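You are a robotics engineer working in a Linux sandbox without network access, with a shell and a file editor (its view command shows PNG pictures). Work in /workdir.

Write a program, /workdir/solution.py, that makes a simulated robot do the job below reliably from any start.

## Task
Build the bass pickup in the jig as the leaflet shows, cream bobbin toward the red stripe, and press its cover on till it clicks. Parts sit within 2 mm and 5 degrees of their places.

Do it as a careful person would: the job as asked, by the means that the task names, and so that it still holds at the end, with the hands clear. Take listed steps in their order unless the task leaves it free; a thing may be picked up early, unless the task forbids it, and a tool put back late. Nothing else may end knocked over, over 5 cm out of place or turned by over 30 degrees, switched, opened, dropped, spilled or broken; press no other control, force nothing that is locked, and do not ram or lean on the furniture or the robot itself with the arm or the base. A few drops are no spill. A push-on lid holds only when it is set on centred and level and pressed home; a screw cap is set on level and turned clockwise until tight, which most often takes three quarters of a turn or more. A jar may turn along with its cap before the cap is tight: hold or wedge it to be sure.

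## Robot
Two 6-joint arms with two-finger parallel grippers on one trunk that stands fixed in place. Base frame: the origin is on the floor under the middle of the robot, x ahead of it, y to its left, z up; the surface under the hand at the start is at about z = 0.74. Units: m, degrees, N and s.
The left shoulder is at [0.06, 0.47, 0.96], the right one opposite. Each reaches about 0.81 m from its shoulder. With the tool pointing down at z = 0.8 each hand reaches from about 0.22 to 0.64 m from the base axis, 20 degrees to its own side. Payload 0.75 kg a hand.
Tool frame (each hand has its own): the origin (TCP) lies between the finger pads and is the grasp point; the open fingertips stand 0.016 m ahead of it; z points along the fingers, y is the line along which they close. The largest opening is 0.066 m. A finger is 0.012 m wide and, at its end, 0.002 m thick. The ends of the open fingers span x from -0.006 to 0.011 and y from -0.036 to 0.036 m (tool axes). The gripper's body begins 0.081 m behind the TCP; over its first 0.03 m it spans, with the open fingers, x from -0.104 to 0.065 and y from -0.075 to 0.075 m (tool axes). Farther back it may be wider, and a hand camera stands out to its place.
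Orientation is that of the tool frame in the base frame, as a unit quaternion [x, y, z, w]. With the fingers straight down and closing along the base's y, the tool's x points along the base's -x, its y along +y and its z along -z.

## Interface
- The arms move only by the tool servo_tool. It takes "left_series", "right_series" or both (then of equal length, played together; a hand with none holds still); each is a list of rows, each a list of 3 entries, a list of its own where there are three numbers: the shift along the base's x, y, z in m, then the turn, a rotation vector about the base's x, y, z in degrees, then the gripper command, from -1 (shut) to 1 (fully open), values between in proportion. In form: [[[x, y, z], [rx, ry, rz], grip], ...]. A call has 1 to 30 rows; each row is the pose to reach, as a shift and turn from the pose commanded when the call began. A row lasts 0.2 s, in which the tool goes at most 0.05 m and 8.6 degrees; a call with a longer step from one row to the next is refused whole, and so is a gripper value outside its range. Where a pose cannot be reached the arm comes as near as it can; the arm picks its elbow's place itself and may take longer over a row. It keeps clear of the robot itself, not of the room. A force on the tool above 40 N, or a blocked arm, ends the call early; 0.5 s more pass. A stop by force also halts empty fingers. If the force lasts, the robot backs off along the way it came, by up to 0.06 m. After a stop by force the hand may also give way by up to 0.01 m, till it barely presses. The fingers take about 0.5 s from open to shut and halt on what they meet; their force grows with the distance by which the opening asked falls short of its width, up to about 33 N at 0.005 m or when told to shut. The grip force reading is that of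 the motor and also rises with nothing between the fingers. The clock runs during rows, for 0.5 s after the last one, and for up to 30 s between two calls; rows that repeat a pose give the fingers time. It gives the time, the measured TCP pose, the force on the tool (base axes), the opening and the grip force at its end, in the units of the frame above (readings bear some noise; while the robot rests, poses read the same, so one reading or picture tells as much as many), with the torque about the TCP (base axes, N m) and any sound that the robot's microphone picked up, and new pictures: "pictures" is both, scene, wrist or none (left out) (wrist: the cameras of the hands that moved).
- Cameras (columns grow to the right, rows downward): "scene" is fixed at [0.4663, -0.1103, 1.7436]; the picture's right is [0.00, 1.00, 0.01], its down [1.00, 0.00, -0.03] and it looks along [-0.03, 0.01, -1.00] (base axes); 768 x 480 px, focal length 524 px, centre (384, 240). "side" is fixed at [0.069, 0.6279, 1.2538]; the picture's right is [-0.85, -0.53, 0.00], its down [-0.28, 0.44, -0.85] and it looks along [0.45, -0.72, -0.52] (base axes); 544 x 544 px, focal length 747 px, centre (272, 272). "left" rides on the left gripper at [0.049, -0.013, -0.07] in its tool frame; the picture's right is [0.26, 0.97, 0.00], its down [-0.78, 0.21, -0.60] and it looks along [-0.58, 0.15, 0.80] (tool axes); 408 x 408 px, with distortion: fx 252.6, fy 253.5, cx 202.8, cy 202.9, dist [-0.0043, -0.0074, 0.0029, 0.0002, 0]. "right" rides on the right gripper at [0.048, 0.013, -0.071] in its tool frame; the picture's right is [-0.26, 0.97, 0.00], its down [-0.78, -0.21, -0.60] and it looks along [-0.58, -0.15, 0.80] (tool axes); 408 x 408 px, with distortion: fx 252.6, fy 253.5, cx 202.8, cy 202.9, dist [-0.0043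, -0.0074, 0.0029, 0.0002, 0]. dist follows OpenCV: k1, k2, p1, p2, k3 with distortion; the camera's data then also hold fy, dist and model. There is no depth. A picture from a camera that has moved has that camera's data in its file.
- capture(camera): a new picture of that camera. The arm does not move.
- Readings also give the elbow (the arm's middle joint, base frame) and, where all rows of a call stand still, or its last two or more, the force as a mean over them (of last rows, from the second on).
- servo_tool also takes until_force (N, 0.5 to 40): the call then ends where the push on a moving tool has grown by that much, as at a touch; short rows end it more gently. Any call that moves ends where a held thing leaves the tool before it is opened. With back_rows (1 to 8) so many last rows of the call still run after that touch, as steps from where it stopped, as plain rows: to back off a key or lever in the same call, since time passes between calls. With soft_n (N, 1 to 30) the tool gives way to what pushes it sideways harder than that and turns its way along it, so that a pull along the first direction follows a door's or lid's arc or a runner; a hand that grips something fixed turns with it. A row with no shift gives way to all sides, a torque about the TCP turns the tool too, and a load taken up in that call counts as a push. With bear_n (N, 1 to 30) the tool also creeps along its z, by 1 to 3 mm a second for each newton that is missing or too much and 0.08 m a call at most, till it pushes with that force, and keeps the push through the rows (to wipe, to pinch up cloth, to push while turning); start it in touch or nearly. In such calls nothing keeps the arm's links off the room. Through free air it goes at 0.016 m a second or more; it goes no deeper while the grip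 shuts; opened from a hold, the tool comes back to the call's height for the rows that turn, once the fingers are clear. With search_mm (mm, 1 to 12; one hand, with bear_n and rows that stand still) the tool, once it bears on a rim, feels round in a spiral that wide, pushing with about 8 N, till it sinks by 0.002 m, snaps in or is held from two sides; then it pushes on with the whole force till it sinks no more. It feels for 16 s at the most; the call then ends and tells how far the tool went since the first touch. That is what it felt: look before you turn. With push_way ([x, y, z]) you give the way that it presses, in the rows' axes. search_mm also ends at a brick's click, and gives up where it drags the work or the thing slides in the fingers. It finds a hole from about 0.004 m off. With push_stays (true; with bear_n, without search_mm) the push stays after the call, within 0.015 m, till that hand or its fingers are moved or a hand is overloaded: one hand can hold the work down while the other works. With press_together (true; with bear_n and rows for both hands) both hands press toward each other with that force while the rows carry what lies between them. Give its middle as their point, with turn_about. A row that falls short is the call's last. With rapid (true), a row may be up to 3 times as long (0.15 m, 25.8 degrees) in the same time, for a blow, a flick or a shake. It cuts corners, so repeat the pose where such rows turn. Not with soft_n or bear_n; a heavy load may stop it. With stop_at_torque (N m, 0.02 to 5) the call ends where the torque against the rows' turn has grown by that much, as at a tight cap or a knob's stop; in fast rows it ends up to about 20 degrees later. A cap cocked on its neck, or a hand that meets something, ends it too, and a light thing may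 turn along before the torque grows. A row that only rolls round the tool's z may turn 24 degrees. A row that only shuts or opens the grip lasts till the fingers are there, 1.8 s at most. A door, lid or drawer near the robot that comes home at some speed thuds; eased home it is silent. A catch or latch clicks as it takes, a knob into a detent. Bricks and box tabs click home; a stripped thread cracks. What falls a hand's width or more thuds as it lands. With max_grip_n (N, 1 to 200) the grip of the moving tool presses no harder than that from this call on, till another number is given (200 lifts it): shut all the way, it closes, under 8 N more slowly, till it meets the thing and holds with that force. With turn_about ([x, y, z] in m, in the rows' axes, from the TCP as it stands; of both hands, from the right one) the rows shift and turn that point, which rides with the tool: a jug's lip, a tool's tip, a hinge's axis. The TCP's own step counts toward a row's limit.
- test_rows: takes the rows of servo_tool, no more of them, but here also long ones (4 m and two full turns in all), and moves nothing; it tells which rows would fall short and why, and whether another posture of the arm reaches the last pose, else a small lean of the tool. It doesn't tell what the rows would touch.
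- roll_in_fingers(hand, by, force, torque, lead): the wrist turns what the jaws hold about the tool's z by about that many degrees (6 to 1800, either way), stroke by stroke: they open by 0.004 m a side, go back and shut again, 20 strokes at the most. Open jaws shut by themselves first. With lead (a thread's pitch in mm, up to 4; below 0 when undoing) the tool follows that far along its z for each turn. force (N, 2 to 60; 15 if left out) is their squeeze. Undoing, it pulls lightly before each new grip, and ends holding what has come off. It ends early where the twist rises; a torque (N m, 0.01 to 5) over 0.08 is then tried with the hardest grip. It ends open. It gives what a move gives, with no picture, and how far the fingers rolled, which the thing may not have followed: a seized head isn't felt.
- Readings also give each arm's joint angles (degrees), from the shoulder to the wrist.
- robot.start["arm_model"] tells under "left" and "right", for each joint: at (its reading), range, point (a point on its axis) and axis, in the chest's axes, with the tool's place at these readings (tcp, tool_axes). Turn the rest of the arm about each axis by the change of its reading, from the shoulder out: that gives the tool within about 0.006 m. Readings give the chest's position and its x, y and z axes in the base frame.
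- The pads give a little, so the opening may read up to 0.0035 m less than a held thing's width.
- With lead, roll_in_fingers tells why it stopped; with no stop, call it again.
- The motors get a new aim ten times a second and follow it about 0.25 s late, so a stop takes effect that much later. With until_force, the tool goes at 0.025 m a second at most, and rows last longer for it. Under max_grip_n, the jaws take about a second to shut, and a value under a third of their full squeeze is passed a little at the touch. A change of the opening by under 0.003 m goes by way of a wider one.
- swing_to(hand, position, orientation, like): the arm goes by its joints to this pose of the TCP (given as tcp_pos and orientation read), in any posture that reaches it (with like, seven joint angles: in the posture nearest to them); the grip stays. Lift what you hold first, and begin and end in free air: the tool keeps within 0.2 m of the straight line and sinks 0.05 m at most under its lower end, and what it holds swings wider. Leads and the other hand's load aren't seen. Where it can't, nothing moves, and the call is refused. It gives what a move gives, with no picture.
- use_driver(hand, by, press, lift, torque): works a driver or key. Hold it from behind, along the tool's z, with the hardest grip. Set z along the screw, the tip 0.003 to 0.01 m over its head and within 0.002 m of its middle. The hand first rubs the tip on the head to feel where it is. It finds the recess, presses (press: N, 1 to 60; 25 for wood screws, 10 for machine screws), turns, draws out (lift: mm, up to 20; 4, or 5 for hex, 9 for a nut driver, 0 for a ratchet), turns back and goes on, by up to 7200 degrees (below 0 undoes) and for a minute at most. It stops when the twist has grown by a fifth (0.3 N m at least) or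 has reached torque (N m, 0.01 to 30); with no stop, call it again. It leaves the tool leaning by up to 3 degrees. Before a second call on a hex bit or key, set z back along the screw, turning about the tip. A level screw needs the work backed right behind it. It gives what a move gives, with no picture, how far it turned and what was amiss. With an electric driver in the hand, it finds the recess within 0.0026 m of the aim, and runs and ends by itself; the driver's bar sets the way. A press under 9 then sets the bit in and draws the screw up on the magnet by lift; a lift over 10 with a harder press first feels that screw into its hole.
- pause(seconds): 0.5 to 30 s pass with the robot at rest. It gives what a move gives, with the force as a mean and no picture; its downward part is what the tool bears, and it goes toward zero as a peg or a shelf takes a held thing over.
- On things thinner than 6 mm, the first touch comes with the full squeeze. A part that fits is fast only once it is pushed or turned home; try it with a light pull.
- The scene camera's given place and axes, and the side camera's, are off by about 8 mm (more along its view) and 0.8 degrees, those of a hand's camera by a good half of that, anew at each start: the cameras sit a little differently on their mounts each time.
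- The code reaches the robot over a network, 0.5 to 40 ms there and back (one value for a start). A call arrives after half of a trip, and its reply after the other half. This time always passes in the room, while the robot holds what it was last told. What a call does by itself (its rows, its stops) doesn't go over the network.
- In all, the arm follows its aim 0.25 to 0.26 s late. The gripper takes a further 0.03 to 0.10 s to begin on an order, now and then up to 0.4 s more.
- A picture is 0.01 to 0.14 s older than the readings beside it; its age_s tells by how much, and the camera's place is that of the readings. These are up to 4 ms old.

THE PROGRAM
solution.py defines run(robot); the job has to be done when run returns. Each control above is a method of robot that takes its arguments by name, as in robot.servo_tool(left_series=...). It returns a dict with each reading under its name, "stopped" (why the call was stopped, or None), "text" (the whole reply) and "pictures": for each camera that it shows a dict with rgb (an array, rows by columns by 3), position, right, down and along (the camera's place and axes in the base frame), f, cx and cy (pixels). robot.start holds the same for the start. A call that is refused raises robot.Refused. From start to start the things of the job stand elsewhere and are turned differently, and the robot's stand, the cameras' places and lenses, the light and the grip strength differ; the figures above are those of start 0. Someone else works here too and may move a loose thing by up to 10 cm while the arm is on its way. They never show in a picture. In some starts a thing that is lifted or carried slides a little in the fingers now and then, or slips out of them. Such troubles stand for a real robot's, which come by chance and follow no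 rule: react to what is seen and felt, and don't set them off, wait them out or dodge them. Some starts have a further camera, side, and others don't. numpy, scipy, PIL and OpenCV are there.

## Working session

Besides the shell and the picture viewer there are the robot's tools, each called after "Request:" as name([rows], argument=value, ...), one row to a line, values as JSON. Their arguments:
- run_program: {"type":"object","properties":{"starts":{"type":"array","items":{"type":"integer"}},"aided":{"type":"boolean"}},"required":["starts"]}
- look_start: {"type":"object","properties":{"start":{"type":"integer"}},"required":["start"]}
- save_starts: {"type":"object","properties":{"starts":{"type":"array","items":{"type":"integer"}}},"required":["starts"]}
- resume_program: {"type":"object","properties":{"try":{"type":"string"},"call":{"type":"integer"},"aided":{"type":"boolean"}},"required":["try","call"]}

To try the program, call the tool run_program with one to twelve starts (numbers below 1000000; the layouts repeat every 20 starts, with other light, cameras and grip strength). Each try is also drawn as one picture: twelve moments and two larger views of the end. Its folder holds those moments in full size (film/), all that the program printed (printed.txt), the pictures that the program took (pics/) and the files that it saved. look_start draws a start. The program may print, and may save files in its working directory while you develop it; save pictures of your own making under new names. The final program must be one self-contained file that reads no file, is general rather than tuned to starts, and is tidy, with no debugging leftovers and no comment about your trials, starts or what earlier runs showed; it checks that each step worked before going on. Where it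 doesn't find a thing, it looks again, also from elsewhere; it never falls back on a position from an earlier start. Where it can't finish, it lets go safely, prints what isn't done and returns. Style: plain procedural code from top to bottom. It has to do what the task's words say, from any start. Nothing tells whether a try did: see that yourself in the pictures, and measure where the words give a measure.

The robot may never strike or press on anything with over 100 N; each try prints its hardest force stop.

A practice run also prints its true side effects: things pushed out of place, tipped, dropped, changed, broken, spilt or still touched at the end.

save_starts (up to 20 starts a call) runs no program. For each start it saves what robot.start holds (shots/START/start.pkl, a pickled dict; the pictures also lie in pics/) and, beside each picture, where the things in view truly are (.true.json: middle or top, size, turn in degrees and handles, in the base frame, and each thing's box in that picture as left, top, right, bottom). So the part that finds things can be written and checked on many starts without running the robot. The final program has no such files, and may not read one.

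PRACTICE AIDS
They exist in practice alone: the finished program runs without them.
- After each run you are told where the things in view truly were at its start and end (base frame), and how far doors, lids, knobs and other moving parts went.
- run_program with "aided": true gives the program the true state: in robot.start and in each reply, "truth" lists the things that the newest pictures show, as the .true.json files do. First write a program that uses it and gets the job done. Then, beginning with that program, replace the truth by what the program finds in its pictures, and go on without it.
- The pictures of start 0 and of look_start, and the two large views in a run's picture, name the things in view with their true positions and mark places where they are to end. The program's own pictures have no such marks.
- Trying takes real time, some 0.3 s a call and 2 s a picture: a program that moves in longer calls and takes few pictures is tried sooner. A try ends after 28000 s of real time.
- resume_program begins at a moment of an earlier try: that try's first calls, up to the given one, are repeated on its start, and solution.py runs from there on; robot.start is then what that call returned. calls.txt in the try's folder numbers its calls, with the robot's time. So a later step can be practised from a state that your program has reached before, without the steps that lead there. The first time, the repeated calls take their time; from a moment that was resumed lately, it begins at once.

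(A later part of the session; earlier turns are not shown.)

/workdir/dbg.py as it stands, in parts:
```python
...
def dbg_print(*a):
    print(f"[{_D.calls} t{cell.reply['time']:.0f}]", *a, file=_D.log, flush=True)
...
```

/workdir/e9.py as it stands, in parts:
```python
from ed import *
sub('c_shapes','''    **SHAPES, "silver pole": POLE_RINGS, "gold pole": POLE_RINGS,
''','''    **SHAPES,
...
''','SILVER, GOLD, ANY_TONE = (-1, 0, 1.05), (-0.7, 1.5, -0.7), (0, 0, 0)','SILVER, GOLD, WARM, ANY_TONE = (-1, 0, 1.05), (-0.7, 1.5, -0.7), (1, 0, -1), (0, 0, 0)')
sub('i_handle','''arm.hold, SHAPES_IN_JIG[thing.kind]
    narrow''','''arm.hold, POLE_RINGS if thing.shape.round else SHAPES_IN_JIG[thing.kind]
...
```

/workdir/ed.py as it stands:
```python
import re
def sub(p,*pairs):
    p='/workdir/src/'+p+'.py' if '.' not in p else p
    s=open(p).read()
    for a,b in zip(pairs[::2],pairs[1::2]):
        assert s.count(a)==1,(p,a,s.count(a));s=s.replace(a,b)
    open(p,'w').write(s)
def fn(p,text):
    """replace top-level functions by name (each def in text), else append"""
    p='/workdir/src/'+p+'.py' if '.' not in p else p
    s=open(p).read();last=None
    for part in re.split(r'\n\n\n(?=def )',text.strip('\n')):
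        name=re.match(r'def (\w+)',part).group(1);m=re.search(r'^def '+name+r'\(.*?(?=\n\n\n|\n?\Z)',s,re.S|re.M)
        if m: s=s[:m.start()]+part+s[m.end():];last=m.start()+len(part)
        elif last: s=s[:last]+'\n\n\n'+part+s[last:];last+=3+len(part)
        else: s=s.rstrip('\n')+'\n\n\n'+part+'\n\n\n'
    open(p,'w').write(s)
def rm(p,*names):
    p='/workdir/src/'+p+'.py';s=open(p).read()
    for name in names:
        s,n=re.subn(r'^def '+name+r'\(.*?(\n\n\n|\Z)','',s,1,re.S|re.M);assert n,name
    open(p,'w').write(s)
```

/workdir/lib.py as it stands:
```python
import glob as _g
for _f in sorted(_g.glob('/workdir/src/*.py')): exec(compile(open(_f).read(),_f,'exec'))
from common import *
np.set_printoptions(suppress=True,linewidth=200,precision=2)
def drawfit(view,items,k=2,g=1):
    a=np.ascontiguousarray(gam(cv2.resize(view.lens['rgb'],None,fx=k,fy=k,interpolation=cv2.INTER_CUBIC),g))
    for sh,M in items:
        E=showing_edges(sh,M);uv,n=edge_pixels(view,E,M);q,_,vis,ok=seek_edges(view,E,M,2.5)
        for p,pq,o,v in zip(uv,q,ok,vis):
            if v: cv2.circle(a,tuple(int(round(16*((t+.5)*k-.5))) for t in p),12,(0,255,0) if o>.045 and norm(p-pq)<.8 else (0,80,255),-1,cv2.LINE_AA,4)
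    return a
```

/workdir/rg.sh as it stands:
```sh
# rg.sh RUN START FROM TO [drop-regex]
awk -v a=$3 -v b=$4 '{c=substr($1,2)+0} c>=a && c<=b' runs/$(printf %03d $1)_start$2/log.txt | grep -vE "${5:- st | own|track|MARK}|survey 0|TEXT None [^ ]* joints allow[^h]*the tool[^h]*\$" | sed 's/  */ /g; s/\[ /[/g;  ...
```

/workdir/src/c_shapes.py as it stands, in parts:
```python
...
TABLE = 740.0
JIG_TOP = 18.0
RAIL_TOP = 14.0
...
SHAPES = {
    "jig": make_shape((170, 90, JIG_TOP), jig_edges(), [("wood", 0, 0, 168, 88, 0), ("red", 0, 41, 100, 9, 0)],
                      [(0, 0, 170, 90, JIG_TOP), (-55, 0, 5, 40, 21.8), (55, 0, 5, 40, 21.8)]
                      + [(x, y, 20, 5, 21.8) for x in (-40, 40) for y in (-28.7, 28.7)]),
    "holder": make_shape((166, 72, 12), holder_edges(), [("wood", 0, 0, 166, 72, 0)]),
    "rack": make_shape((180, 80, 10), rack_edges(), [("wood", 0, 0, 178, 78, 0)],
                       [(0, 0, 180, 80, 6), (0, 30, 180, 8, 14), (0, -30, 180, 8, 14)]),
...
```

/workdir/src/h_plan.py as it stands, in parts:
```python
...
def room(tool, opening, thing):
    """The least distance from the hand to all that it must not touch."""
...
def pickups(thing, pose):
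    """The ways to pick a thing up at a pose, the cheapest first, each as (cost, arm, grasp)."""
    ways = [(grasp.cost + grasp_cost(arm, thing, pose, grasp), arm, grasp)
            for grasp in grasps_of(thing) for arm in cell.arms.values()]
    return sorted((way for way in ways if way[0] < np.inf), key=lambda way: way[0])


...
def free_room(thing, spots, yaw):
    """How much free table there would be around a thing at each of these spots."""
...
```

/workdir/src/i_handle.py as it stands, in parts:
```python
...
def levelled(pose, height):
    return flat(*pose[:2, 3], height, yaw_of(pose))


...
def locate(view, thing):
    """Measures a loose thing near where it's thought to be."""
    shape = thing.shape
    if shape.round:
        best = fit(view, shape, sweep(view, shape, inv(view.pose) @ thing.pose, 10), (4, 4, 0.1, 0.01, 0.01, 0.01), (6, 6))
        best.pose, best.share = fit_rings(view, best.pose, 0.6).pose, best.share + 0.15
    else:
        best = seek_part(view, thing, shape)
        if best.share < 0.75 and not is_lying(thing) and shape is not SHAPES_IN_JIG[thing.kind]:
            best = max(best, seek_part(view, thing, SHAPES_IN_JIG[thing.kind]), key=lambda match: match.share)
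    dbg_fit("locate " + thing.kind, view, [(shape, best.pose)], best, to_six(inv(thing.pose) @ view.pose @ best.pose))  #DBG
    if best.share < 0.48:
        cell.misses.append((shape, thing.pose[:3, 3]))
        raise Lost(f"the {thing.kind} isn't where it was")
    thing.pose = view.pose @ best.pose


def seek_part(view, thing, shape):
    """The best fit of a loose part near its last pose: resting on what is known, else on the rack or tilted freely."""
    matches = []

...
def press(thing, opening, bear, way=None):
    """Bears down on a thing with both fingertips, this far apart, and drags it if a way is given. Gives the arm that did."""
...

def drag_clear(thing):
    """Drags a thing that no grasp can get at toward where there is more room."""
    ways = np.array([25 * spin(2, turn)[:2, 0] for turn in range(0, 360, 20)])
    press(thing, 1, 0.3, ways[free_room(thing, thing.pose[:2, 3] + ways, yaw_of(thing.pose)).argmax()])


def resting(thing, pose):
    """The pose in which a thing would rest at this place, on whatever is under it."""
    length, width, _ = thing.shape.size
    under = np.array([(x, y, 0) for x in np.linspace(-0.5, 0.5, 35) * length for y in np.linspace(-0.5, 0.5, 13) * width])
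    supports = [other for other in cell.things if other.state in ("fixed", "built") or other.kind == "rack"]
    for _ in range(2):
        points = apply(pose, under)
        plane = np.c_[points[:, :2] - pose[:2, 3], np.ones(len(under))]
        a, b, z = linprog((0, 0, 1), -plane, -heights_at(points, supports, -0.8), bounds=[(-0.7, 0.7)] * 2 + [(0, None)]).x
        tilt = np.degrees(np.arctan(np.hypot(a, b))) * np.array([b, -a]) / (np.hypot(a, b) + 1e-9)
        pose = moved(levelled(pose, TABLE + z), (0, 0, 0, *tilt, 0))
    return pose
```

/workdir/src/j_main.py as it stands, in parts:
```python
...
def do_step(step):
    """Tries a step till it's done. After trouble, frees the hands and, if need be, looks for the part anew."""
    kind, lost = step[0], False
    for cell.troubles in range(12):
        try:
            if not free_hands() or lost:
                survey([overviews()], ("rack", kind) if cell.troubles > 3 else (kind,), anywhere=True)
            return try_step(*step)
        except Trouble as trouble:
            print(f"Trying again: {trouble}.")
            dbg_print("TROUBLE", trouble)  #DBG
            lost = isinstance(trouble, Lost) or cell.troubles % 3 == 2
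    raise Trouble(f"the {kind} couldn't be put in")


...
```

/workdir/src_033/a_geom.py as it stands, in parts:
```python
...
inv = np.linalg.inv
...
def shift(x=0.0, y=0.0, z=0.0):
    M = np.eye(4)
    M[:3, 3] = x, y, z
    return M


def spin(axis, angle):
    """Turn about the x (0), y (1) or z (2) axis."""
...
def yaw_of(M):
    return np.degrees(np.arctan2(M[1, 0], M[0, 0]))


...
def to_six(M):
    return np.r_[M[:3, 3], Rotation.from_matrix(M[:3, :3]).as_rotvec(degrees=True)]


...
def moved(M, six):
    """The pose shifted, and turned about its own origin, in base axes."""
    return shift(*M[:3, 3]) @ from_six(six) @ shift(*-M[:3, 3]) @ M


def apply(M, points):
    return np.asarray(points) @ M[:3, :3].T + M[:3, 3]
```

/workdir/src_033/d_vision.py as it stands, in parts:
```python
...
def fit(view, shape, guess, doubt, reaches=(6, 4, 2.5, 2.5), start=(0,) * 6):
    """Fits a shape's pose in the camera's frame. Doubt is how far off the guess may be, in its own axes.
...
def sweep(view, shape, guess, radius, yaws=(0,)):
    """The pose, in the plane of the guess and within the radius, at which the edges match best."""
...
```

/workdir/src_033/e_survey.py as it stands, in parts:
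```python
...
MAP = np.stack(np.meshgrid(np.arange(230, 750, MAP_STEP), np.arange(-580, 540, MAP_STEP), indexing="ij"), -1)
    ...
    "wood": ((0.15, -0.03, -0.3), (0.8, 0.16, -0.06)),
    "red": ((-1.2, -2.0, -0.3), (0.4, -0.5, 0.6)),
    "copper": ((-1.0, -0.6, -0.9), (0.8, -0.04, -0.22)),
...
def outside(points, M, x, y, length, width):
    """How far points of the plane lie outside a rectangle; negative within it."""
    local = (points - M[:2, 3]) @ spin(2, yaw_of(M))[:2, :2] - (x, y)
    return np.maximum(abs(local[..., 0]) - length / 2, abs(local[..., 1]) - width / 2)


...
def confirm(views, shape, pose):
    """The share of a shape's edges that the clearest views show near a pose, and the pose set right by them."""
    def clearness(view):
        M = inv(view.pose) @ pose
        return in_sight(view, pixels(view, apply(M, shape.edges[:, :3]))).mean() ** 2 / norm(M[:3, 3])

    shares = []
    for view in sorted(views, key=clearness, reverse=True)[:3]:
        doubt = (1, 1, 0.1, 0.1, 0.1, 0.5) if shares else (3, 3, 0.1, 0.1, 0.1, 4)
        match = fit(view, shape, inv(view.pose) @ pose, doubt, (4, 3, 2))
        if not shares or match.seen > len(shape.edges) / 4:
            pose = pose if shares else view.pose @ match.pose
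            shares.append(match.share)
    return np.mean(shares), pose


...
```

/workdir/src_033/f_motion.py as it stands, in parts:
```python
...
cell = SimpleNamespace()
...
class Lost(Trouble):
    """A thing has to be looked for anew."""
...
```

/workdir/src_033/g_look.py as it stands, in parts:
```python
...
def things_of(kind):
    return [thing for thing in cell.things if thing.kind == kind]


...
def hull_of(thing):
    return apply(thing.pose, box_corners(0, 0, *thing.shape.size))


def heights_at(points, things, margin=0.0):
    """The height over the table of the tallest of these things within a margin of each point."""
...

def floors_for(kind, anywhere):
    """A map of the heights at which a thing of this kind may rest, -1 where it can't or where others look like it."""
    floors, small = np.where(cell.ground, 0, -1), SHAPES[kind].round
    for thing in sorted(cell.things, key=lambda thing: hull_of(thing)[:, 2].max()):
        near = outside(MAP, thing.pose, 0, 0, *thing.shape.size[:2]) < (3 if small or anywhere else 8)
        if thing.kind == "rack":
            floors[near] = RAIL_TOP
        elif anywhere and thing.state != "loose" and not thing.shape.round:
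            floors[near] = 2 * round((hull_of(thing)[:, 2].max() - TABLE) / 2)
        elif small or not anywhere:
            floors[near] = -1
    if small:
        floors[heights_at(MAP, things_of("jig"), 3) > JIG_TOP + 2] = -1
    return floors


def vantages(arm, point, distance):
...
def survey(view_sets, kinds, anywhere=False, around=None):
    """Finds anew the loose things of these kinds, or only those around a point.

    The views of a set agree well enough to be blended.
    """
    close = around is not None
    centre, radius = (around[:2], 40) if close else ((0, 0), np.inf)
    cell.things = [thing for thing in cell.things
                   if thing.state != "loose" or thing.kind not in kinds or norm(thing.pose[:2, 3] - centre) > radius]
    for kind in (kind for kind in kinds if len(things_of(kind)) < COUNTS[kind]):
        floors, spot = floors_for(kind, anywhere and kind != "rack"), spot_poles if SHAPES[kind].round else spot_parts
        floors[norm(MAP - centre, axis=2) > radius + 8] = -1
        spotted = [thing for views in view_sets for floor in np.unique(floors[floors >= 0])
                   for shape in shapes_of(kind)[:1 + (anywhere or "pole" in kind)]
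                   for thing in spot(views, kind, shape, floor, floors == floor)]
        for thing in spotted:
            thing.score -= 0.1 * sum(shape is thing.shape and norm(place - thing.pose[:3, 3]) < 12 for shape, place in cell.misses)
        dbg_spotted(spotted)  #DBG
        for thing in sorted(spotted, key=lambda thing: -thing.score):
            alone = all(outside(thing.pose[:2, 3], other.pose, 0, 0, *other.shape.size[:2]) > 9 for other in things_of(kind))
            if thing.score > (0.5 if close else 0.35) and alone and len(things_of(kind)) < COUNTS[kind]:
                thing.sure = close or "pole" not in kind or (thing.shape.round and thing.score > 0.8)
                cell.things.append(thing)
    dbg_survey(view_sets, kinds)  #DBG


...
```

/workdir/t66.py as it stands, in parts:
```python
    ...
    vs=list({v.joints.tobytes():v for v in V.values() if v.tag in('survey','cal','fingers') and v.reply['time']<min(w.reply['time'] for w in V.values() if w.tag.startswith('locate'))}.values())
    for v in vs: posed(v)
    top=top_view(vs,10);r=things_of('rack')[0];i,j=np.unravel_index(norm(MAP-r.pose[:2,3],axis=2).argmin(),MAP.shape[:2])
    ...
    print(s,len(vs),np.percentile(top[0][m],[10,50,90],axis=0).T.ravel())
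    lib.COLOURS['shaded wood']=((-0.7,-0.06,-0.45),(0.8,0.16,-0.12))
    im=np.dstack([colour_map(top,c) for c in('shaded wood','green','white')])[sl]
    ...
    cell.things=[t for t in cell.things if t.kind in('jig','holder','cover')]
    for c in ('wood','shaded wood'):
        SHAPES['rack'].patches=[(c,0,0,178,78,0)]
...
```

View /workdir/v/a.png

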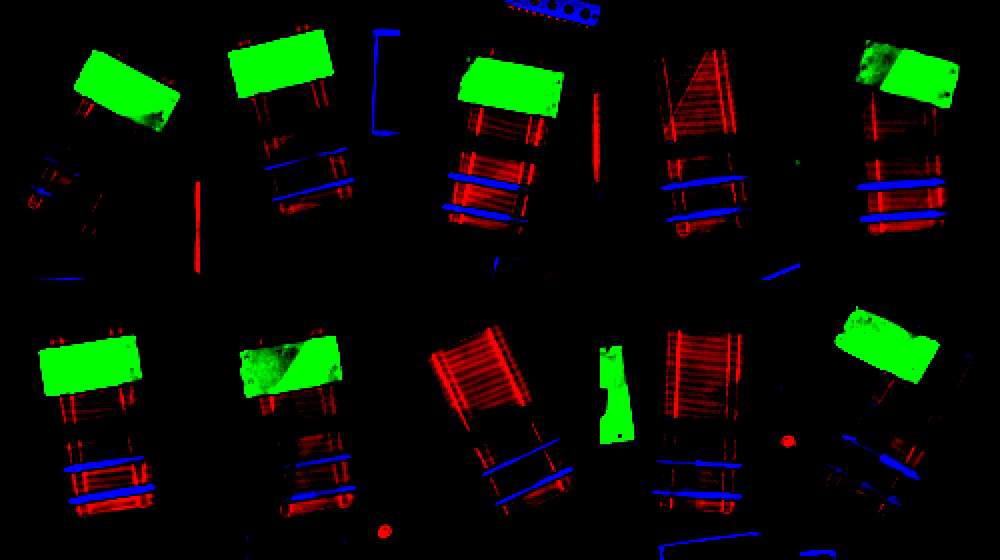

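```bash
cd /workdir && sed -i "s/((-0.7,-0.06,-0.45),(0.8,0.16,-0.12))/((-0.5,0.08,-0.3),(0.8,0.15,0.02))/; s/for c in ('wood','shaded wood')/for c in ('shaded wood',)/; s/print(s,len(vs),np.*/print(s,to_six(r.pose)[[0,1,5]].round(),end='')/" t66.py && rm -f v/a.png && python t66.py; diff src/e_survey.py src_033/e_survey.py; grep -n "_D.views.append" -B3 -A2 dbg.py
```

```text
79 [ 393. -222.  152.]    [(441.0, -248.0, 152.0, 0.38), (418.0, -235.0, 152.0, 0.41), (426.0, -268.0, 60.0, 0.2)]
61 [ 420. -252.   15.]    [(453.0, -256.0, 102.0, 0.24), (447.0, -229.0, 102.0, 0.24), (420.0, -252.0, 15.0, 0.39)]
84 [ 484. -316.  169.]    [(512.0, -318.0, 170.0, 0.41), (534.0, -326.0, 169.0, 0.42), (483.0, -313.0, 170.0, 0.44)]
88 [ 390. -310.    8.]    [(390.0, -310.0, 8.0, 0.62), (365.0, -313.0, 8.0, 0.54), (338.0, -317.0, 8.0, 0.46)]
80 [ 462. -338.    4.]    [(497.0, -336.0, 4.0, 0.41), (472.0, -338.0, 4.0, 0.39), (520.0, -385.0, 95.0, 0.22)]
83 [ 452. -292.    9.]    [(452.0, -292.0, 9.0, 0.5), (476.0, -288.0, 9.0, 0.42), (510.0, -282.0, 9.0, 0.42)]
87 [ 447. -354.   10.]    [(475.0, -349.0, 10.0, 0.4), (503.0, -388.0, 100.0, 0.25), (497.0, -345.0, 10.0, 0.34)]
94 [ 371. -279.   25.]    [(371.0, -279.0, 25.0, 0.75), (348.0, -290.0, 25.0, 0.6), (323.0, -302.0, 25.0, 0.51)]
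96 [ 450. -338.  178.]    [(450.0, -339.0, 177.0, 0.61), (427.0, -337.0, 178.0, 0.58), (362.0, -335.0, 178.0, 0.45)]
49 [ 378. -185.  151.]    [(358.0, -174.0, 151.0, 0.44), (378.0, -185.0, 151.0, 0.48), (331.0, -159.0, 151.0, 0.43)]
18-def dbg_fit(tag, view, items, match, off=''):
19-    _D.n += 1
20-    dbg_print(f'#{_D.n}', tag, f'{match.found}/{match.seen}', off)
21:    _D.views.append((_D.n, tag, view.lens, view.pose, np.packbits(view.hidden), [(s.edges.astype(np.float32), s.size, s.round, M) for s, M in items], (_D.truth, getattr(view, 'joints', None), view.arm.hand, {k: v for k, v in cell.reply.items() if k not in ('pictures', 'truth', 'text')})))
22-def dbg_survey(sets, kinds):
23-    for v in sum(sets, []): dbg_fit('survey', v, [(t.shape, inv(v.pose) @ t.pose) for t in cell.things], SimpleNamespace(found=0, seen=0))
```

```bash
cd /workdir && sed -i "s/for v in vs: posed(v)/vs=[posed(v) for v in vs]/; s/for c in ('shaded wood',)/for c in ('wood','shaded wood')/; s/,end='')/,np.percentile(top[0][m],[10,50,90],axis=0).T.ravel())/" t66.py && rm -f v/a.png && python t66.py | sed 's/\.0,/,/g'
```

```text
79 [ 393. -222.  152.] [-0.08  0.2   0.37  0.07  0.09  0.1  -0.1  -0.07 -0.06]
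    [(393, -222, 152, 0.5), (447, -251, 152, 0.41), (418, -235, 152, 0.4)]
    [(418, -235, 152, 0.47), (442, -248, 152, 0.47), (393, -222, 152, 0.55)]
61 [ 420. -252.   15.] [-0.16  0.18  0.34 -0.    0.08  0.1  -0.11 -0.08  0.  ]
    [(396, -253, 15, 0.29), (420, -252, 15, 0.41), (443, -245, 15, 0.41)]
    [(447, -246, 14, 0.45), (420, -252, 15, 0.44), (398, -259, 14, 0.52)]
84 [ 484. -316.  169.] [-0.11  0.19  0.36  0.05  0.08  0.09 -0.12 -0.09 -0.07]
    [(484, -316, 169, 0.48), (529, -323, 169, 0.4), (502, -320, 170, 0.37)]
    [(484, -316, 169, 0.53), (513, -321, 169, 0.47), (537, -324, 169, 0.45)]
88 [ 390. -310.    8.] [ 0.05  0.32  0.48  0.07  0.09  0.1  -0.1  -0.07 -0.06]
    [(390, -310, 8, 0.71), (365, -313, 8, 0.62), (333, -317, 8, 0.56)]
    [(390, -310, 8, 0.73), (365, -313, 8, 0.56), (333, -317, 8, 0.5)]
80 [ 462. -338.    4.] [ 0.04  0.28  0.44  0.07  0.09  0.1  -0.1  -0.08 -0.06]
    [(488, -336, 4, 0.47), (462, -338, 4, 0.51), (441, -340, 4, 0.44)]
    [(497, -336, 4, 0.51), (475, -337, 4, 0.48), (441, -340, 4, 0.44)]
83 [ 452. -292.    9.] [-0.16  0.23  0.39  0.06  0.09  0.1  -0.13 -0.09 -0.07]
    [(452, -292, 9, 0.48), (474, -289, 9, 0.4), (499, -285, 9, 0.41)]
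    [(484, -287, 9, 0.46), (452, -292, 9, 0.53), (509, -283, 9, 0.48)]
87 [ 447. -354.   10.] [-0.05  0.25  0.4   0.07  0.09  0.11 -0.11 -0.08 -0.06]
    [(447, -354, 10, 0.5), (483, -348, 10, 0.44), (504, -344, 10, 0.41)]
    [(476, -349, 10, 0.5), (447, -354, 10, 0.55), (504, -344, 10, 0.46)]
94 [ 371. -279.   25.] [-0.03  0.32  0.48  0.06  0.09  0.1  -0.12 -0.08 -0.06]
    [(371, -279, 25, 0.73), (348, -290, 25, 0.62), (323, -302, 25, 0.57)]
    [(371, -279, 25, 0.78), (349, -289, 25, 0.63), (391, -270, 25, 0.55)]
96 [ 450. -338.  178.] [ 0.06  0.36  0.48  0.07  0.09  0.1  -0.11 -0.08 -0.06]
    [(450, -338, 178, 0.74), (425, -337, 178, 0.65), (396, -336, 178, 0.54)]
    [(450, -338, 178, 0.76), (425, -337, 178, 0.64), (471, -339, 178, 0.54)]
49 [ 378. -185.  151.] [ 0.02  0.28  0.43  0.08  0.1   0.11 -0.09 -0.06 -0.04]
    [(378, -185, 151, 0.59), (357, -173, 151, 0.5), (331, -159, 151, 0.42)]
    [(378, -185, 151, 0.65), (357, -173, 151, 0.54), (397, -195, 151, 0.52)]
```

```bash
cd /workdir && python - <<'E'
from ed import *
sub('e_survey','''        doubt = (1, 1, 0.1, 0.1, 0.1, 0.5) if shares else (3, 3, 0.1, 0.1, 0.1, 4)
        match = fit(view, shape, inv(view.pose) @ pose, doubt, (4, 3, 2))
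''','''        guess, doubt = inv(view.pose) @ pose, (1, 1, 0.1, 0.1, 0.1, 0.5) if shares else (3, 3, 0.1, 0.1, 0.1, 4)
        if shape is SHAPES["rack"] and not shares:
            guess = sweep(view, shape, guess, 20)
        match = fit(view, shape, guess, doubt, (4, 3, 2))
''','''    "red": ((''','''    "shaded wood": ((-0.5, 0.08, -0.3), (0.8, 0.15, 0.0)),
    "red": ((''')
sub('c_shapes','[("wood", 0, 0, 178, 78, 0)]','[("shaded wood", 0, 0, 178, 78, 0)]')
E
sed -i "s/for c in ('wood','shaded wood')/for c in ('shaded wood',)/; /lib.COLOURS/d; s/,np.percentile(top.*/,end='')/" t66.py; python t66.py | sed 's/\.0,/,/g'
```

```text
79 [ 393. -222.  152.]    [(393, -222, 152, 0.57), (412, -232, 152, 0.48), (447, -251, 152, 0.49)]
61 [ 420. -252.   15.]    [(398, -259, 14, 0.54), (457, -243, 14, 0.48), (398, -257, 15, 0.54)]
84 [ 484. -316.  169.]    [(484, -316, 169, 0.54), (502, -319, 169, 0.47), (513, -320, 169, 0.47)]
88 [ 390. -310.    8.]    [(390, -310, 8, 0.74), (390, -310, 8, 0.66), (333, -317, 8, 0.53)]
80 [ 462. -338.    4.]    [(497, -336, 4, 0.51), (462, -338, 4, 0.54), (497, -336, 4, 0.47)]
83 [ 452. -292.    9.]    [(452, -292, 9, 0.54), (452, -292, 9, 0.53), (478, -288, 9, 0.46)]
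87 [ 447. -354.   10.]    [(447, -354, 10, 0.56), (462, -351, 10, 0.5), (482, -348, 10, 0.49)]
94 [ 371. -279.   25.]    [(371, -279, 25, 0.79), (371, -279, 25, 0.69), (371, -279, 25, 0.64)]
96 [ 450. -338.  178.]    [(450, -338, 178, 0.77), (450, -338, 178, 0.72), (405, -336, 178, 0.51)]
49 [ 378. -185.  151.]    [(378, -185, 151, 0.67), (378, -185, 151, 0.63), (378, -185, 151, 0.6)]
```

```bash
cd /workdir && python - <<'E'
from ed import *
fn('g_look','''
def floors_for(kind, anywhere):
    """A map of the heights at which a thing of this kind may rest, -1 where it can't or where others look like it."""
    floors, small = np.where(cell.ground, 0, -1), SHAPES[kind].round
    for thing in sorted(cell.things, key=lambda thing: hull_of(thing)[:, 2].max()):
        distance = outside(MAP, thing.pose, 0, 0, *thing.shape.size[:2])
        if thing.kind == "rack":
            floors[distance < (3 if small or anywhere else 8)] = RAIL_TOP
        elif anywhere and thing.state != "loose" and not thing.shape.round:
            floors[distance < 3] = -1 if kind == "rack" else 2 * round((hull_of(thing)[:, 2].max() - TABLE) / 2)
        elif small or not anywhere or thing.kind == "cover":
            floors[distance < (3 if small else 8)] = -1
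    if small:
        floors[heights_at(MAP, things_of("jig"), 3) > JIG_TOP + 2] = -1
    return floors
''')
sub('g_look','floors_for(kind, anywhere and kind != "rack")','floors_for(kind, anywhere)')
sub('j_main','("rack", kind) if cell.troubles > 3 else (kind,)','("rack", kind)')
E
F=' st |MARK|own|track|spotted|slide|hold|fresh|peck|result'; W=170 ./rg.sh 32 66 1095 1215 "$F"; echo; W=170 ./rg.sh 32 74 520 690 "$F"; echo;  W=150 ./rg.sh 32 78 280 550 "$F"
```

```text
1100 survey Lcrea26(465,-89,91):0.62
1100 plan cream bobbin 0.6 right [-3. 0 28. 0 0 180.] [345. -110. 746. -34. -34. 85.] True
1103 #321 locate cream bobbin 82/122 [3.14 -0.82 -0.06 -0.01 -0.05 1.04]
1121 gripped 14.9 21.2 [-2.31 -3.27 -2.31 -0.27 -0.07 -0.62]
1124 TROUBLE the fingers didn't close on the cream bobbin as they should
1124 plan cream bobbin 0.7 right [3. 0 28. 0 0 0.] [345. -110. 746. -34. -34. 85.] True
1128 #322 locate cream bobbin 94/122 [3.51 -3.98 -13.57 0.12 -3.66 2.93]
1154 TEXT stopped in row 1 (right hand): the force on the tool passed its limit at 40 N (the readings are from after the stop); the commanded pose is now the measured one
1154 TROUBLE the right arm stopped in row 1 (right hand): the force on the tool passed its limit at 40 N (the readings are from after the stop)
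1195 survey Lcrea26(464,-78,93):0.72
1195 plan cream bobbin 1.2 right [3. 0 28. 0 0 0.] [345. -110. 746. -34. -34. 85.] True
1199 #335 locate cream bobbin 91/122 [-2.9 -5.09 -24.89 0.03 0.35 -0.09]
1210 TEXT stopped in row 1 (right hand): the force on the tool passed its limit at 40 N (the readings are from after the stop); the commanded pose is now the measured one
1210 TROUBLE the right arm stopped in row 1 (right hand): the force on the tool passed its limit at 40 N (the readings are from after the stop)
1211 TROUBLE no hand can get at the cream bobbin

522 survey Lcrea26(468,-26,87):0.62
522 plan cream bobbin 1.9 right [-2. 0 30. 0 -20. 0.] [348. -33. 746. -42. -11. 29.] True
526 #195 locate cream bobbin 88/122 [14.77 -3.46 -8.95 -0.21 -8.42 -1.75]
553 TROUBLE something is in the way of the cream bobbin
592 survey Lcrea26(468,-32,88):0.61
592 plan cream bobbin 2.7 right [-2. 0 30. 0 -20. 0.] [348. -33. 746. -42. -11. 29.] True
596 #208 locate cream bobbin 86/122 [7.75 -2.95 -9.15 -0.19 -8.27 -1.74]
621 TROUBLE something is in the way of the cream bobbin
659 survey Lcrea40(467,-28,85):0.68
659 plan cream bobbin 3.9 right [-7. 0 28. -23. 0 178.] [365. 10. 746. -34. -34. 85.] True
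663 #221 locate cream bobbin 92/122 [5.99 -2.28 -11.42 0.01 -6.44 1.06]
673 gripped 14.200000000000001 22.3 [-1.86 -2.67 -0.29 0.08 0.14 -0.14]
688 plan cream bobbin 1.0 right [-7. 0 25. -19. 0 179.] [460. -47. 767. 0 0. 89.] True

284 survey Lferr26(468,-62,99):0.73
284 plan ferrite bar 1.3 right [-3. 0 20. 0 0 180.] [397. -34. 744. -36. -21. 58.] True
288 #157 locate ferrite bar 47/96 [-1.73 1.63 -1.82 0.21 5.63 -1.57]
288 TROUBLE the ferrite bar isn't where it was
328 survey ferr26(469,-64,98):0.73
328 plan ferrite bar 3.6 right [-7. 0 16. -19. 0 179.] [478. -40. 760. 0 0 90.] True
332 #170 locate ferrite bar 62/82 [18.96 -0.81 -2.84 -0.04 4.36 -1.21]
340 gripped 4.8999999999999995 26.2 [0.37 0.17 -1.19 0.11 0.21 -0.05]
343 TROUBLE the fingers didn't close on the ferrite bar as they should
384 survey Lferr26(469,-67,98):0.67
384 plan ferrite bar 1.2 right [-3. 0 20. 0 0 180.] [397. -34. 744. -36. -21. 58.] True
388 #183 locate ferrite bar 27/87 [2.71 -0.96 -1.72 5.74 5.27 -3.06]
388 TROUBLE the ferrite bar isn't where it was
427 survey rack-0(443,-210,7):0.80 ferr26(470,-66,97):0.59
427 plan ferrite bar 3.6 right [-5. 0 16. -11. 0 180.] [478. -40. 760. 0 0 90.] True
431 #196 locate ferrite bar 39/81 [17.94 3.45 -2.72 -0.02 4.51 -0.62]
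431 TROUBLE the ferrite bar isn't where it was
471 survey rack-0(443,-210,7):0.78 Lferr26(469,-64,98):0.57
471 plan ferrite bar 4.3 right [3. 0 20. 0 0 0.] [338. 20. 744. -31. -31. 86.] True
475 #209 locate ferrite bar 56/96 [-1.04 -0.17 -1.62 5.31 5.24 -1.37]
486 TEXT None ['right hand out of reach, approached as far as the arm can: row 2 (row 2: joint 2 at its end (1 is at the shoulder); short by 0.01 m an
486 TROUBLE the right arm fell short
526 survey rack-0(443,-210,7):0.77 Lferr26(467,-46,97):0.60
526 plan ferrite bar 2.3 right [-2. 0 22. 0 -20. 0.] [357. 16. 744. -36. -21. 58.] True
530 #222 locate ferrite bar 45/89 [-0.25 -0.37 -2.77 -0.03 4.36 -0.89]
537 gripped 5.1000000000000005 26.0 [-0.61 0.48 0.63 0.33 -0.02 0.01]
547 plan ferrite bar 7.5 right [-9. 0 17. 0 -10. 0.] [478. -40. 760. 0 0 90.] True
550 #223 locate ferrite bar 51/82 [-19.38 -0.15 0 0 0 -3.58]
```

```bash
cd /workdir && rm -f v/a.png v/b.png; python sv.py 32 66 '321,322,335' 3 2 60,20,360,300; mv v/a.png v/b.png; python sv.py 32 74 '195,208,221' 3 2 60,20,360,300; python -c "
import cv2,numpy as np
cv2.imwrite('v/a.png',cv2.resize(np.vstack([cv2.imread('v/b.png'),cv2.imread('v/a.png')]),None,fx=.75,fy=.75,interpolation=cv2.INTER_AREA))"
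```

```text
(no output)
```

View /workdir/v/a.png

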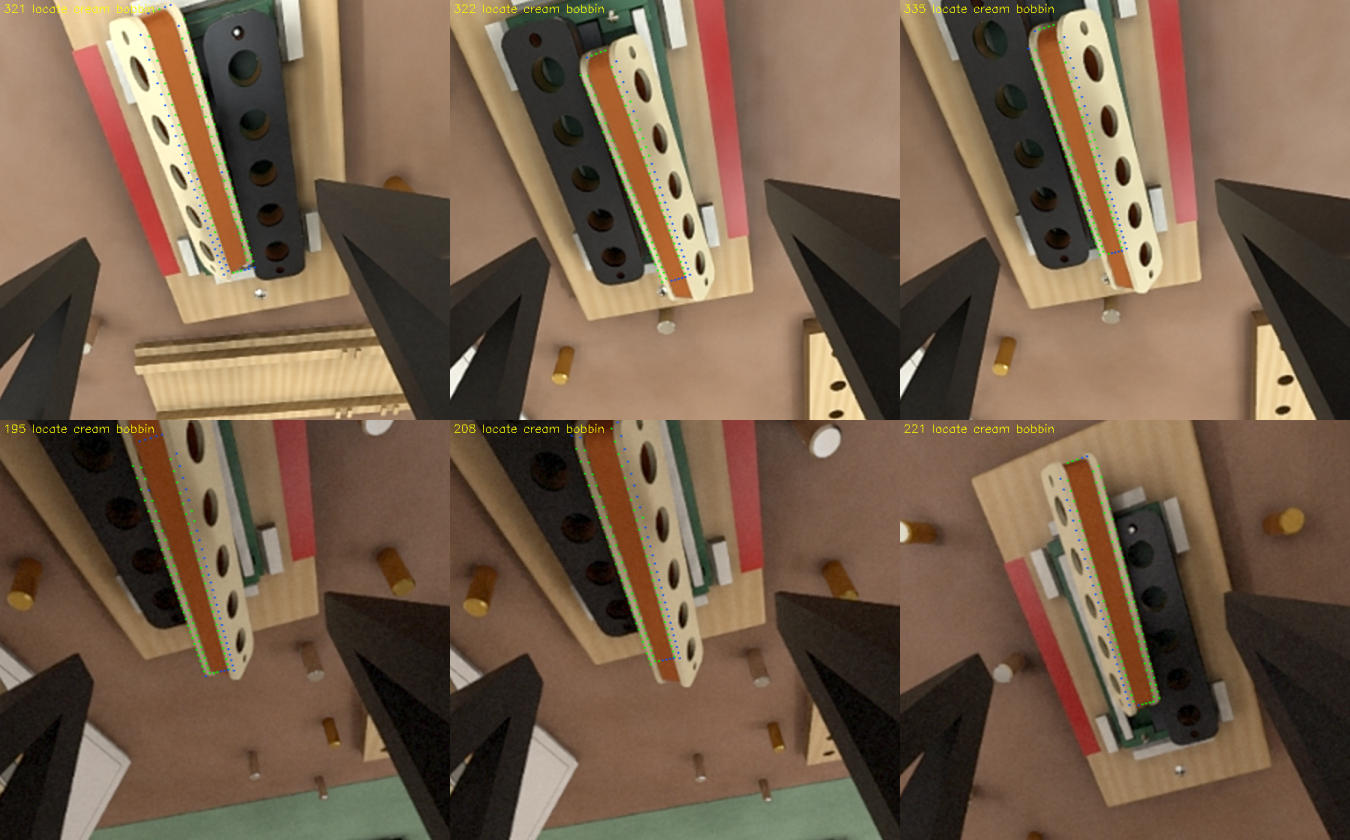

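```bash
cd /workdir && python - <<'E'
from ed import *
sub('i_handle','''        raise Lost(f"the {thing.kind} isn't where it was")
    thing.pose = view.pose @ best.pose
''','''        raise Lost(f"the {thing.kind} isn't where it was")
    thing.pose = view.pose @ best.pose
    sunk = TABLE + np.median(heights_at(underside(thing, thing.pose), supports())) - thing.pose[2, 3]
    if sunk > 3:
        sight = view.pose[:3, 3] - thing.pose[:3, 3]
        thing.pose = shift(*sight / sight[2] * sunk) @ thing.pose
''','''"""Measures a loose thing near where it's thought to be."""''','''"""Measures a loose thing near where it's thought to be. It can't be farther away than what it lies on."""''')
fn('i_handle','''
def drag_clear(thing):
    """Drags a thing that no grasp can get at toward where there is more room."""
    ways = np.array([25 * spin(2, turn)[:2, 0] for turn in range(0, 360, 20)])
    press(thing, 1, 0.3, ways[free_room(thing, thing.pose[:2, 3] + ways, yaw_of(thing.pose)).argmax()])


def supports():
    return [thing for thing in cell.things if thing.state in ("fixed", "built") or thing.kind == "rack"]


def underside(thing, pose):
    length, width, _ = thing.shape.size
    return apply(pose, np.array([(x * length, y * width, 0) for x in np.linspace(-0.5, 0.5, 35) for y in np.linspace(-0.5, 0.5, 13)]))


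def resting(thing, pose):
    """The pose in which a thing would rest at this place, on whatever is under it."""
    for _ in range(2):
        points = underside(thing, pose)
        plane = np.c_[points[:, :2] - pose[:2, 3], np.ones(len(points))]
        a, b, z = linprog((0, 0, 1), -plane, -heights_at(points, supports(), -0.8), bounds=[(-0.7, 0.7)] * 2 + [(0, None)]).x
        tilt = np.degrees(np.arctan(np.hypot(a, b))) * np.array([b, -a]) / (np.hypot(a, b) + 1e-9)
        pose = moved(levelled(pose, TABLE + z), (0, 0, 0, *tilt, 0))
    return pose
''')
E
W=150 ./rg.sh 32 72 95 150 ' st |own|track'; sed -n 39,60p dbg.py; cat build.py; python build.py 1 32 72 541 141
```

```text
98 DROP 0.6 -7 [434.95 -63.86 778.57]
98 TROUBLE test drop
141 survey base0(401,-76,87):0.79
141 TROUBLE no hand can get at the base plate
def dbg_resume():
    if not DBG_STATE or cell.reply['time'] < 1: return False
    vars(cell).update(pickle.loads(zlib.decompress(base64.b64decode(DBG_STATE))))
    for t in cell.things: t.shape = LYING[t.kind] if t.shape.size[2] != SHAPES[t.kind].size[2] else SHAPES[t.kind]
    vars(cell).setdefault('front', 265)
    if isinstance(cell.leaflet, tuple): cell.leaflet = flat(cell.leaflet[0], cell.leaflet[2] - 214, TABLE)
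    for t in cell.things: vars(t).setdefault('sure', 'pole' not in t.kind or (t.shape.round and t.score > 0.8))
    for a in cell.arms.values():
        for k, v in vars(make_arm(a.hand)).items(): vars(a).setdefault(k, v)
    note_reply(cell.reply); _D.calls = DBG_CALL
    if DBG_LATER:
        for a in cell.arms.values(): lose_step(a); a.opening = min(a.width + 9, 66); a.parked = False
    return True
def dbg_skip(step):
    i = [s is step for s in STEPS].index(True)
    return i < len(cell.built) or i >= DBG_STEPS
_get_bearings = get_bearings
def get_bearings():
    if not dbg_resume(): _get_bearings()
_run = run
def run(robot):
    try: _run(robot)
import glob,sys,base64,zlib,re
from common import rdir
# build.py final | build.py STEPS [run start call]
src=''.join(open(f).read() for f in sorted(glob.glob('/workdir/src/*.py')))
if sys.argv[1]=='final':
    src=''.join(l for l in src.splitlines(True) if not l.rstrip().endswith('#DBG')).rstrip()+'\n';assert 'dbg' not in src.lower()
else:
    st,call='',0
    if len(sys.argv)>2:
        call=int(sys.argv[4]);st=base64.b64encode(zlib.compress(open(rdir(int(sys.argv[2]),sys.argv[3])+f'/state{call}.pkl','rb').read())).decode()
    src+=open('/workdir/dbg.py').read()+f'DBG_STEPS={sys.argv[1]}\nDBG_CALL={sys.argv[5] if len(sys.argv)>5 else call}\nDBG_LATER={len(sys.argv)>5}\nDBG_STATE="{st}"\n'
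import os
if os.environ.get('X'): src+=open(os.environ['X']).read()
compile(src,'solution.py','exec');open('/workdir/solution.py','w').write(src)
```

```bash
cd /workdir && cat > x_drag.py <<'E'
_choose=choose;_dragged=set()
def choose(kind,base):
    if kind not in _dragged:
        _dragged.add(kind);t=things_of(kind)[0];dbg_print('DRAG',len(pickups(t,t.pose)),to_six(t.pose));drag_clear(t);raise Lost('test drag')
    return _choose(kind,base)
E
X=x_drag.py python build.py 1 32 72 541 141
```

```text
(no output)
```

Request:
resume_program(try="032_start72", call=141)

```text
start 72: the program ran to its end; ended at 372 s after 111 calls; force stops 0; side effects: none; picture: runs/034_start72/film.png
truly, at the start (base frame, m): pickup base plate middle [0.359, -0.125, 0.748], turned 159.0 degrees; ferrite bar middle [0.398, -0.257, 0.757], turned -81.0 degrees; spacer strip middle [0.433, -0.251, 0.757], turned -81.0 degrees; spacer strip middle [0.463, -0.246, 0.757], turned -81.0 degrees; cream bobbin middle [0.602, 0.27, 0.746], turned 118.0 degrees; gold pole piece middle [0.505, 0.22, 0.752], turned -166.0 degrees; gold pole piece middle [0.445, 0.275, 0.752], turned -112.0 degrees; gold pole piece middle [0.556, 0.117, 0.752], turned 95.0 degrees; gold pole piece middle [0.309, 0.198, 0.752], turned 127.0 degrees; gold pole piece middle [0.292, 0.08, 0.752], turned 12.0 degrees; black bobbin middle [0.336, -0.001, 0.746], turned -43.0 degrees; silver pole piece middle [0.549, 0.154, 0.752], turned 57.0 degrees; silver pole piece middle [0.459, 0.102, 0.752], turned -45.0 degrees; silver pole piece middle [0.377, 0.298, 0.752], turned 158.0 degrees; silver pole piece middle [0.543, 0.073, 0.752], turned -161.0 degrees; silver pole piece middle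 [0.458, 0.136, 0.752], turned -171.0 degrees
truly, at the end (base frame, m): pickup base plate middle [0.477, -0.039, 0.766], turned 90.0 degrees; ferrite bar middle [0.398, -0.257, 0.757], turned -81.0 degrees; spacer strip middle [0.433, -0.251, 0.757], turned -81.0 degrees; spacer strip middle [0.463, -0.246, 0.757], turned -81.0 degrees; cream bobbin middle [0.602, 0.27, 0.746], turned 118.0 degrees; gold pole piece middle [0.505, 0.22, 0.752], turned -166.0 degrees; gold pole piece middle [0.445, 0.275, 0.752], turned -112.0 degrees; gold pole piece middle [0.556, 0.117, 0.752], turned 95.0 degrees; gold pole piece middle [0.309, 0.198, 0.752], turned 127.0 degrees; gold pole piece middle [0.292, 0.08, 0.752], turned 12.0 degrees; black bobbin middle [0.336, -0.001, 0.746], turned -43.0 degrees; silver pole piece middle [0.549, 0.154, 0.752], turned 57.0 degrees; silver pole piece middle [0.459, 0.102, 0.752], turned -45.0 degrees; silver pole piece middle [0.377, 0.298, 0.752], turned 158.0 degrees; silver pole piece middle [0.543, 0.073, 0.752], turned -161.0 degrees; silver pole piece middle [0.458, 0.136, 0.752], turned -171.0 degrees
Trying again: test drag.
The pickup is built, and its cover has clicked on.
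```

```bash
cd /workdir && W=150 ./rg.sh 34 72 0 999 'own|track|spotted|MARK' | grep -n -v " st " | head -20;  python build.py 11 33 87 628
```

```text
1:1 TEXT None ['taken']
2:141 DRAG 0 [401.53 -75.18 740.01 0 -0.01 87.44]
11:153 pressed -0.12484240172477712
23:165 TROUBLE test drag
24:204 survey rack0(392,-256,10):0.76 base0(397,-98,88):0.85
25:204 plan base plate 10.7 right [-27. 0 16. -19. 0 179.] [477. -37. 758. 0 0. 90.] True
26:208 #13 locate base plate 89/93 [-0.28 -0.03 0.01 0.01 0.03 -0.1]
34:218 gripped 48.0 22.7 [-0.56 -0.25 0.22 -0.05 0.09 0.27]
35:221 #14 fresh base plate 81/84 [0.93 -0.02 -0.52 0.49 0.2 -0.79]
36:224 slide [0.39 -0.14 0.58 -0.28 -0.03 -0.06]
37:224 #15 hold base plate 81/82 [0.39 -0.14 0.58 -0.28 -0.03 -0.06]
42:231 slide [-0.13 -0.04 -0.01 0.08 -0.29 -0.08]
43:231 #17 hold base plate 68/82 [-0.13 -0.04 -0.01 0.08 -0.29 -0.08]
57:244 peck 4 0.5 -0.7 [0.01 0.27 0.18 -0.04 -0.4 -0.05]
59:250 #20 seated base plate 126/136 [0.37 0.06 0.01 -0.25 -0.15 0.21]
60:250 result 0.5227660854277504 0.2545798364419747 False
```

Request:
resume_program(try="033_start87", call=628)

```text
start 87: the program ran to its end; ended at 1836 s after 703 calls; force stops 0; side effects: none; picture: runs/035_start87/film.png
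truly, at the start (base frame, m): pickup base plate middle [0.394, -0.363, 0.762], turned -80.0 degrees; ferrite bar middle [0.455, -0.352, 0.757], turned -80.0 degrees; spacer strip middle [0.49, -0.346, 0.757], turned -80.0 degrees; spacer strip middle [0.52, -0.341, 0.757], turned -80.0 degrees; cream bobbin middle [0.644, 0.172, 0.746], turned 56.0 degrees; gold pole piece middle [0.435, -0.046, 0.752], turned -76.0 degrees; gold pole piece middle [0.392, 0.185, 0.752], turned 57.0 degrees; gold pole piece middle [0.536, 0.13, 0.752], turned -138.0 degrees; gold pole piece middle [0.558, -0.268, 0.752], turned -23.0 degrees; gold pole piece middle [0.525, 0.034, 0.752], turned 128.0 degrees; black bobbin middle [0.429, -0.221, 0.746], turned 89.0 degrees; silver pole piece middle [0.348, 0.159, 0.752], turned -19.0 degrees; silver pole piece middle [0.559, -0.031, 0.752], turned -33.0 degrees; silver pole piece middle [0.436, -0.1, 0.752], turned 66.0 degrees; silver pole piece middle [0.384, -0.113, 0.752], turned -131.0 degrees; silver pole piece middle [0.483, -0.028, 0.752], turned -69.0 degrees
truly, at the end (base frame, m): pickup base plate middle [0.527, -0.139, 0.766], turned -90.0 degrees; ferrite bar middle [0.526, -0.14, 0.763], turned 90.0 degrees; spacer strip middle [0.508, -0.14, 0.763], turned 90.0 degrees; spacer strip middle [0.545, -0.14, 0.763], turned 90.0 degrees; cream bobbin middle [0.515, -0.139, 0.773], turned -90.0 degrees; gold pole piece middle [0.437, -0.054, 0.745], turned 159.0 degrees; gold pole piece middle [0.392, 0.185, 0.752], turned 57.0 degrees; gold pole piece middle [0.536, 0.13, 0.752], turned -138.0 degrees; gold pole piece middle [0.558, -0.268, 0.752], turned -23.0 degrees; gold pole piece middle [0.525, 0.034, 0.752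], turned 128.0 degrees; black bobbin middle [0.537, -0.139, 0.773], turned 90.0 degrees; silver pole piece middle [0.538, -0.122, 0.772], turned -23.0 degrees; silver pole piece middle [0.537, -0.174, 0.772], turned -93.0 degrees; silver pole piece middle [0.384, -0.041, 0.745], turned 93.0 degrees; silver pole piece middle [0.537, -0.14, 0.772], turned -132.0 degrees; silver pole piece middle [0.537, -0.157, 0.772], turned -172.0 degrees
Trying again: the right arm fell short.
Trying again: the silver pole isn't where it was.
Trying again: the silver pole isn't where it was.
Trying again: no loose silver pole is in sight.
Trying again: the fingers didn't close on the silver pole as they should.
Trying again: the right arm stopped in row 15 (right hand): the held thing left the tool.
Trying again: the right arm stopped in row 13 (right hand): the held thing left the tool.
Trying again: the right arm fell short.
Trying again: something is in the way of the silver pole.
Trying again: the right arm stopped in row 4 (right hand): the held thing left the tool.
Trying again: no loose silver pole is in sight.
Trying again: something is in the way of the silver pole.
Giving up: the silver pole couldn't be put in. Not done: silver pole, gold pole, gold pole, gold pole, gold pole, gold pole, cover
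```

```bash
cd /workdir && W=210 ./rg.sh 35 87 665 1400 ' st |own|track|spotted|MARK|Lost' | sed 's/silver pole/sp/g; s/rack[^ ]* //'
```

```text
693 peck 19 12.9 -0.1 [0.26 -0.15 -12.76 -0.02 -0.06 0.]
699 #8 seated sp 30/30 [0.19 0.02 -1.18 0 0. 0.]
699 result 0.1888250519934468 -1.1830149648151587 False
708 survey Lsilv-0(383,-22,32):0.78
708 plan sp 17.1 right [-16. 0 16. -31. 0 177.] [360. -50. 740. 0 0. 90.] False
712 #12 locate sp 27/40 [-0.56 0.28 -0.05 0 -0.01 -0.67]
719 gripped 8.200000000000001 23.4 [0.79 0 0.6 0.25 -0.36 -0.14]
737 plan sp 2.5 right [-8. 0 18. 0 -42. 0.] [365. 0 751. -116. 0 138.] True
741 #13 locate sp 23/40 [1.76 0.5 0.11 -0.25 -0.1 -0.11]
748 gripped 8.200000000000001 23.7 [0.4 1.26 -1.19 0.43 -0.29 0.08]
750 TEXT None ["right hand out of reach, approached as far as the arm can: row 19 (row 19: the arm would meet the robot's body; short by 0.013 m and 7.0 degrees)"]
750 TROUBLE the right arm fell short
763 plan sp 2.5 left [-8. 0 18. 0 -42. 0.] [365. 0 751. -116. 0 138.] True
767 #14 locate sp 20/40 [-1.37 -1.98 1.08 0.04 -0.11 0.19]
767 TROUBLE the sp isn't where it was
807 survey Lsilv-0(379,-51,-1):0.76
816 survey Lsilv0(380,-51,2):0.69
816 plan sp 2.5 left [-8. 0 18. 0 -42. 0.] [365. 0 751. -116. 0 138.] True
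820 #30 locate sp 20/40 [-1.11 2.03 0.02 0 0 0.16]
820 TROUBLE the sp isn't where it was
861 survey Lsilv-0(612,-338,89):0.65
870 survey
870 TROUBLE no loose sp is in sight
909 survey Lsilv14(468,-319,11):0.68
919 survey Lsilv14(465,-320,11):0.68
919 plan sp 8.0 right [-8. 0 18. 0 -42. 0.] [365. 0 751. -116. 0 138.] True
922 #61 locate sp 37/40 [5.32 -1.42 -8.73 -0.2 -7.14 0.28]
937 gripped 0.0 10.9 [-0.75 -1.01 -1.42 -0.45 -0.01 -0.26]
940 TROUBLE the fingers didn't close on the sp as they should
941 plan sp 5.9 right [13. 0 14. 0 38. 0.] [364. -52. 751. -21. -78. -25.] True
945 #62 locate sp 35/40 [-5.45 -0.47 0.65 0.17 7.14 -0.8]
949 gripped 6.8999999999999995 27.2 [1.44 0.72 1.31 -0.12 -0.35 -0.12]
951 TEXT stopped in row 15 (right hand): the held thing left the tool; the commanded pose is now the measured one ['stopped in row 15 (right hand): the held thing left the tool; the commanded pose is now the me
951 TROUBLE the right arm stopped in row 15 (right hand): the held thing left the tool
993 survey Lsilv14(475,-240,167):0.80
1003 survey Lsilv14(441,-233,166):0.74
1003 plan sp 3.7 right [-8. 0 18. 0 -42. 0.] [365. 0 751. -116. 0 138.] True
1007 #78 locate sp 34/40 [-8.32 -0.91 0.04 -0.01 0 0.16]
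1014 gripped 6.8999999999999995 26.0 [0.92 0.48 -0.59 0.26 -0.23 0.19]
1016 TEXT stopped in row 13 (right hand): the held thing left the tool; the commanded pose is now the measured one ['stopped in row 13 (right hand): the held thing left the tool; the commanded pose is now the m
1016 TROUBLE the right arm stopped in row 13 (right hand): the held thing left the tool
1059 survey silv14(460,-219,0):0.79
1069 survey Lsilv14(429,-211,165):0.78
1069 plan sp 7.9 right [-8. 0 18. 0 -42. 0.] [365. 0 751. -116. 0 138.] True
1073 #94 locate sp 35/40 [11.74 -1.97 -0.01 0 0.02 1.54]
1090 gripped 7.6 24.4 [0.13 0.47 -3.02 -0.42 0.05 -0.19]
1092 TEXT None ["right hand out of reach, approached as far as the arm can: row 17 (row 17: the arm would meet the robot's body; short by 0.007 m and 1.0 degrees)"]
1092 TROUBLE the right arm fell short
1092 swing refused
1102 plan sp 4.2 left [-13. 0 14. -59. 0 170.] [365. -51. 751. -108. 14. 129.] True
1109 #95 locate sp 34/40 [-16.16 -1.5 -14.91 0.94 -0.3 -1.04]
1139 TROUBLE something is in the way of the sp
1178 survey Lsilv14(465,-53,-1):0.79
1187 survey Lsilv14(464,-55,-1):0.81
1187 plan sp 9.9 right [-8. 0 18. 0 -42. 0.] [365. 50. 751. -116. 0 138.] True
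1190 #111 locate sp 31/40 [0.32 3.45 1.01 34.97 0.21 0.05]
1202 gripped 7.8 23.4 [-0.5 -0.26 -0.25 0.25 -0.6 -0.09]
1203 TEXT stopped in row 4 (right hand): the held thing left the tool; the commanded pose is now the measured one ['stopped in row 4 (right hand): the held thing left the tool; the commanded pose is now the mea
1203 TROUBLE the right arm stopped in row 4 (right hand): the held thing left the tool
1249 survey Lsilv14(350,-61,22):0.73
1259 survey
1259 TROUBLE no loose sp is in sight
1297 survey Lsilv14(448,-23,21):0.77
1307 survey Lsilv14(445,-26,20):0.79
1307 plan sp 18.4 right [3. 0 16. 0 0 0.] [380. -100. 740. 0 0. 0.] False
1310 #142 locate sp 35/40 [11. -4.17 -7.94 0 0 -1.76]
1328 TROUBLE something is in the way of the sp
```

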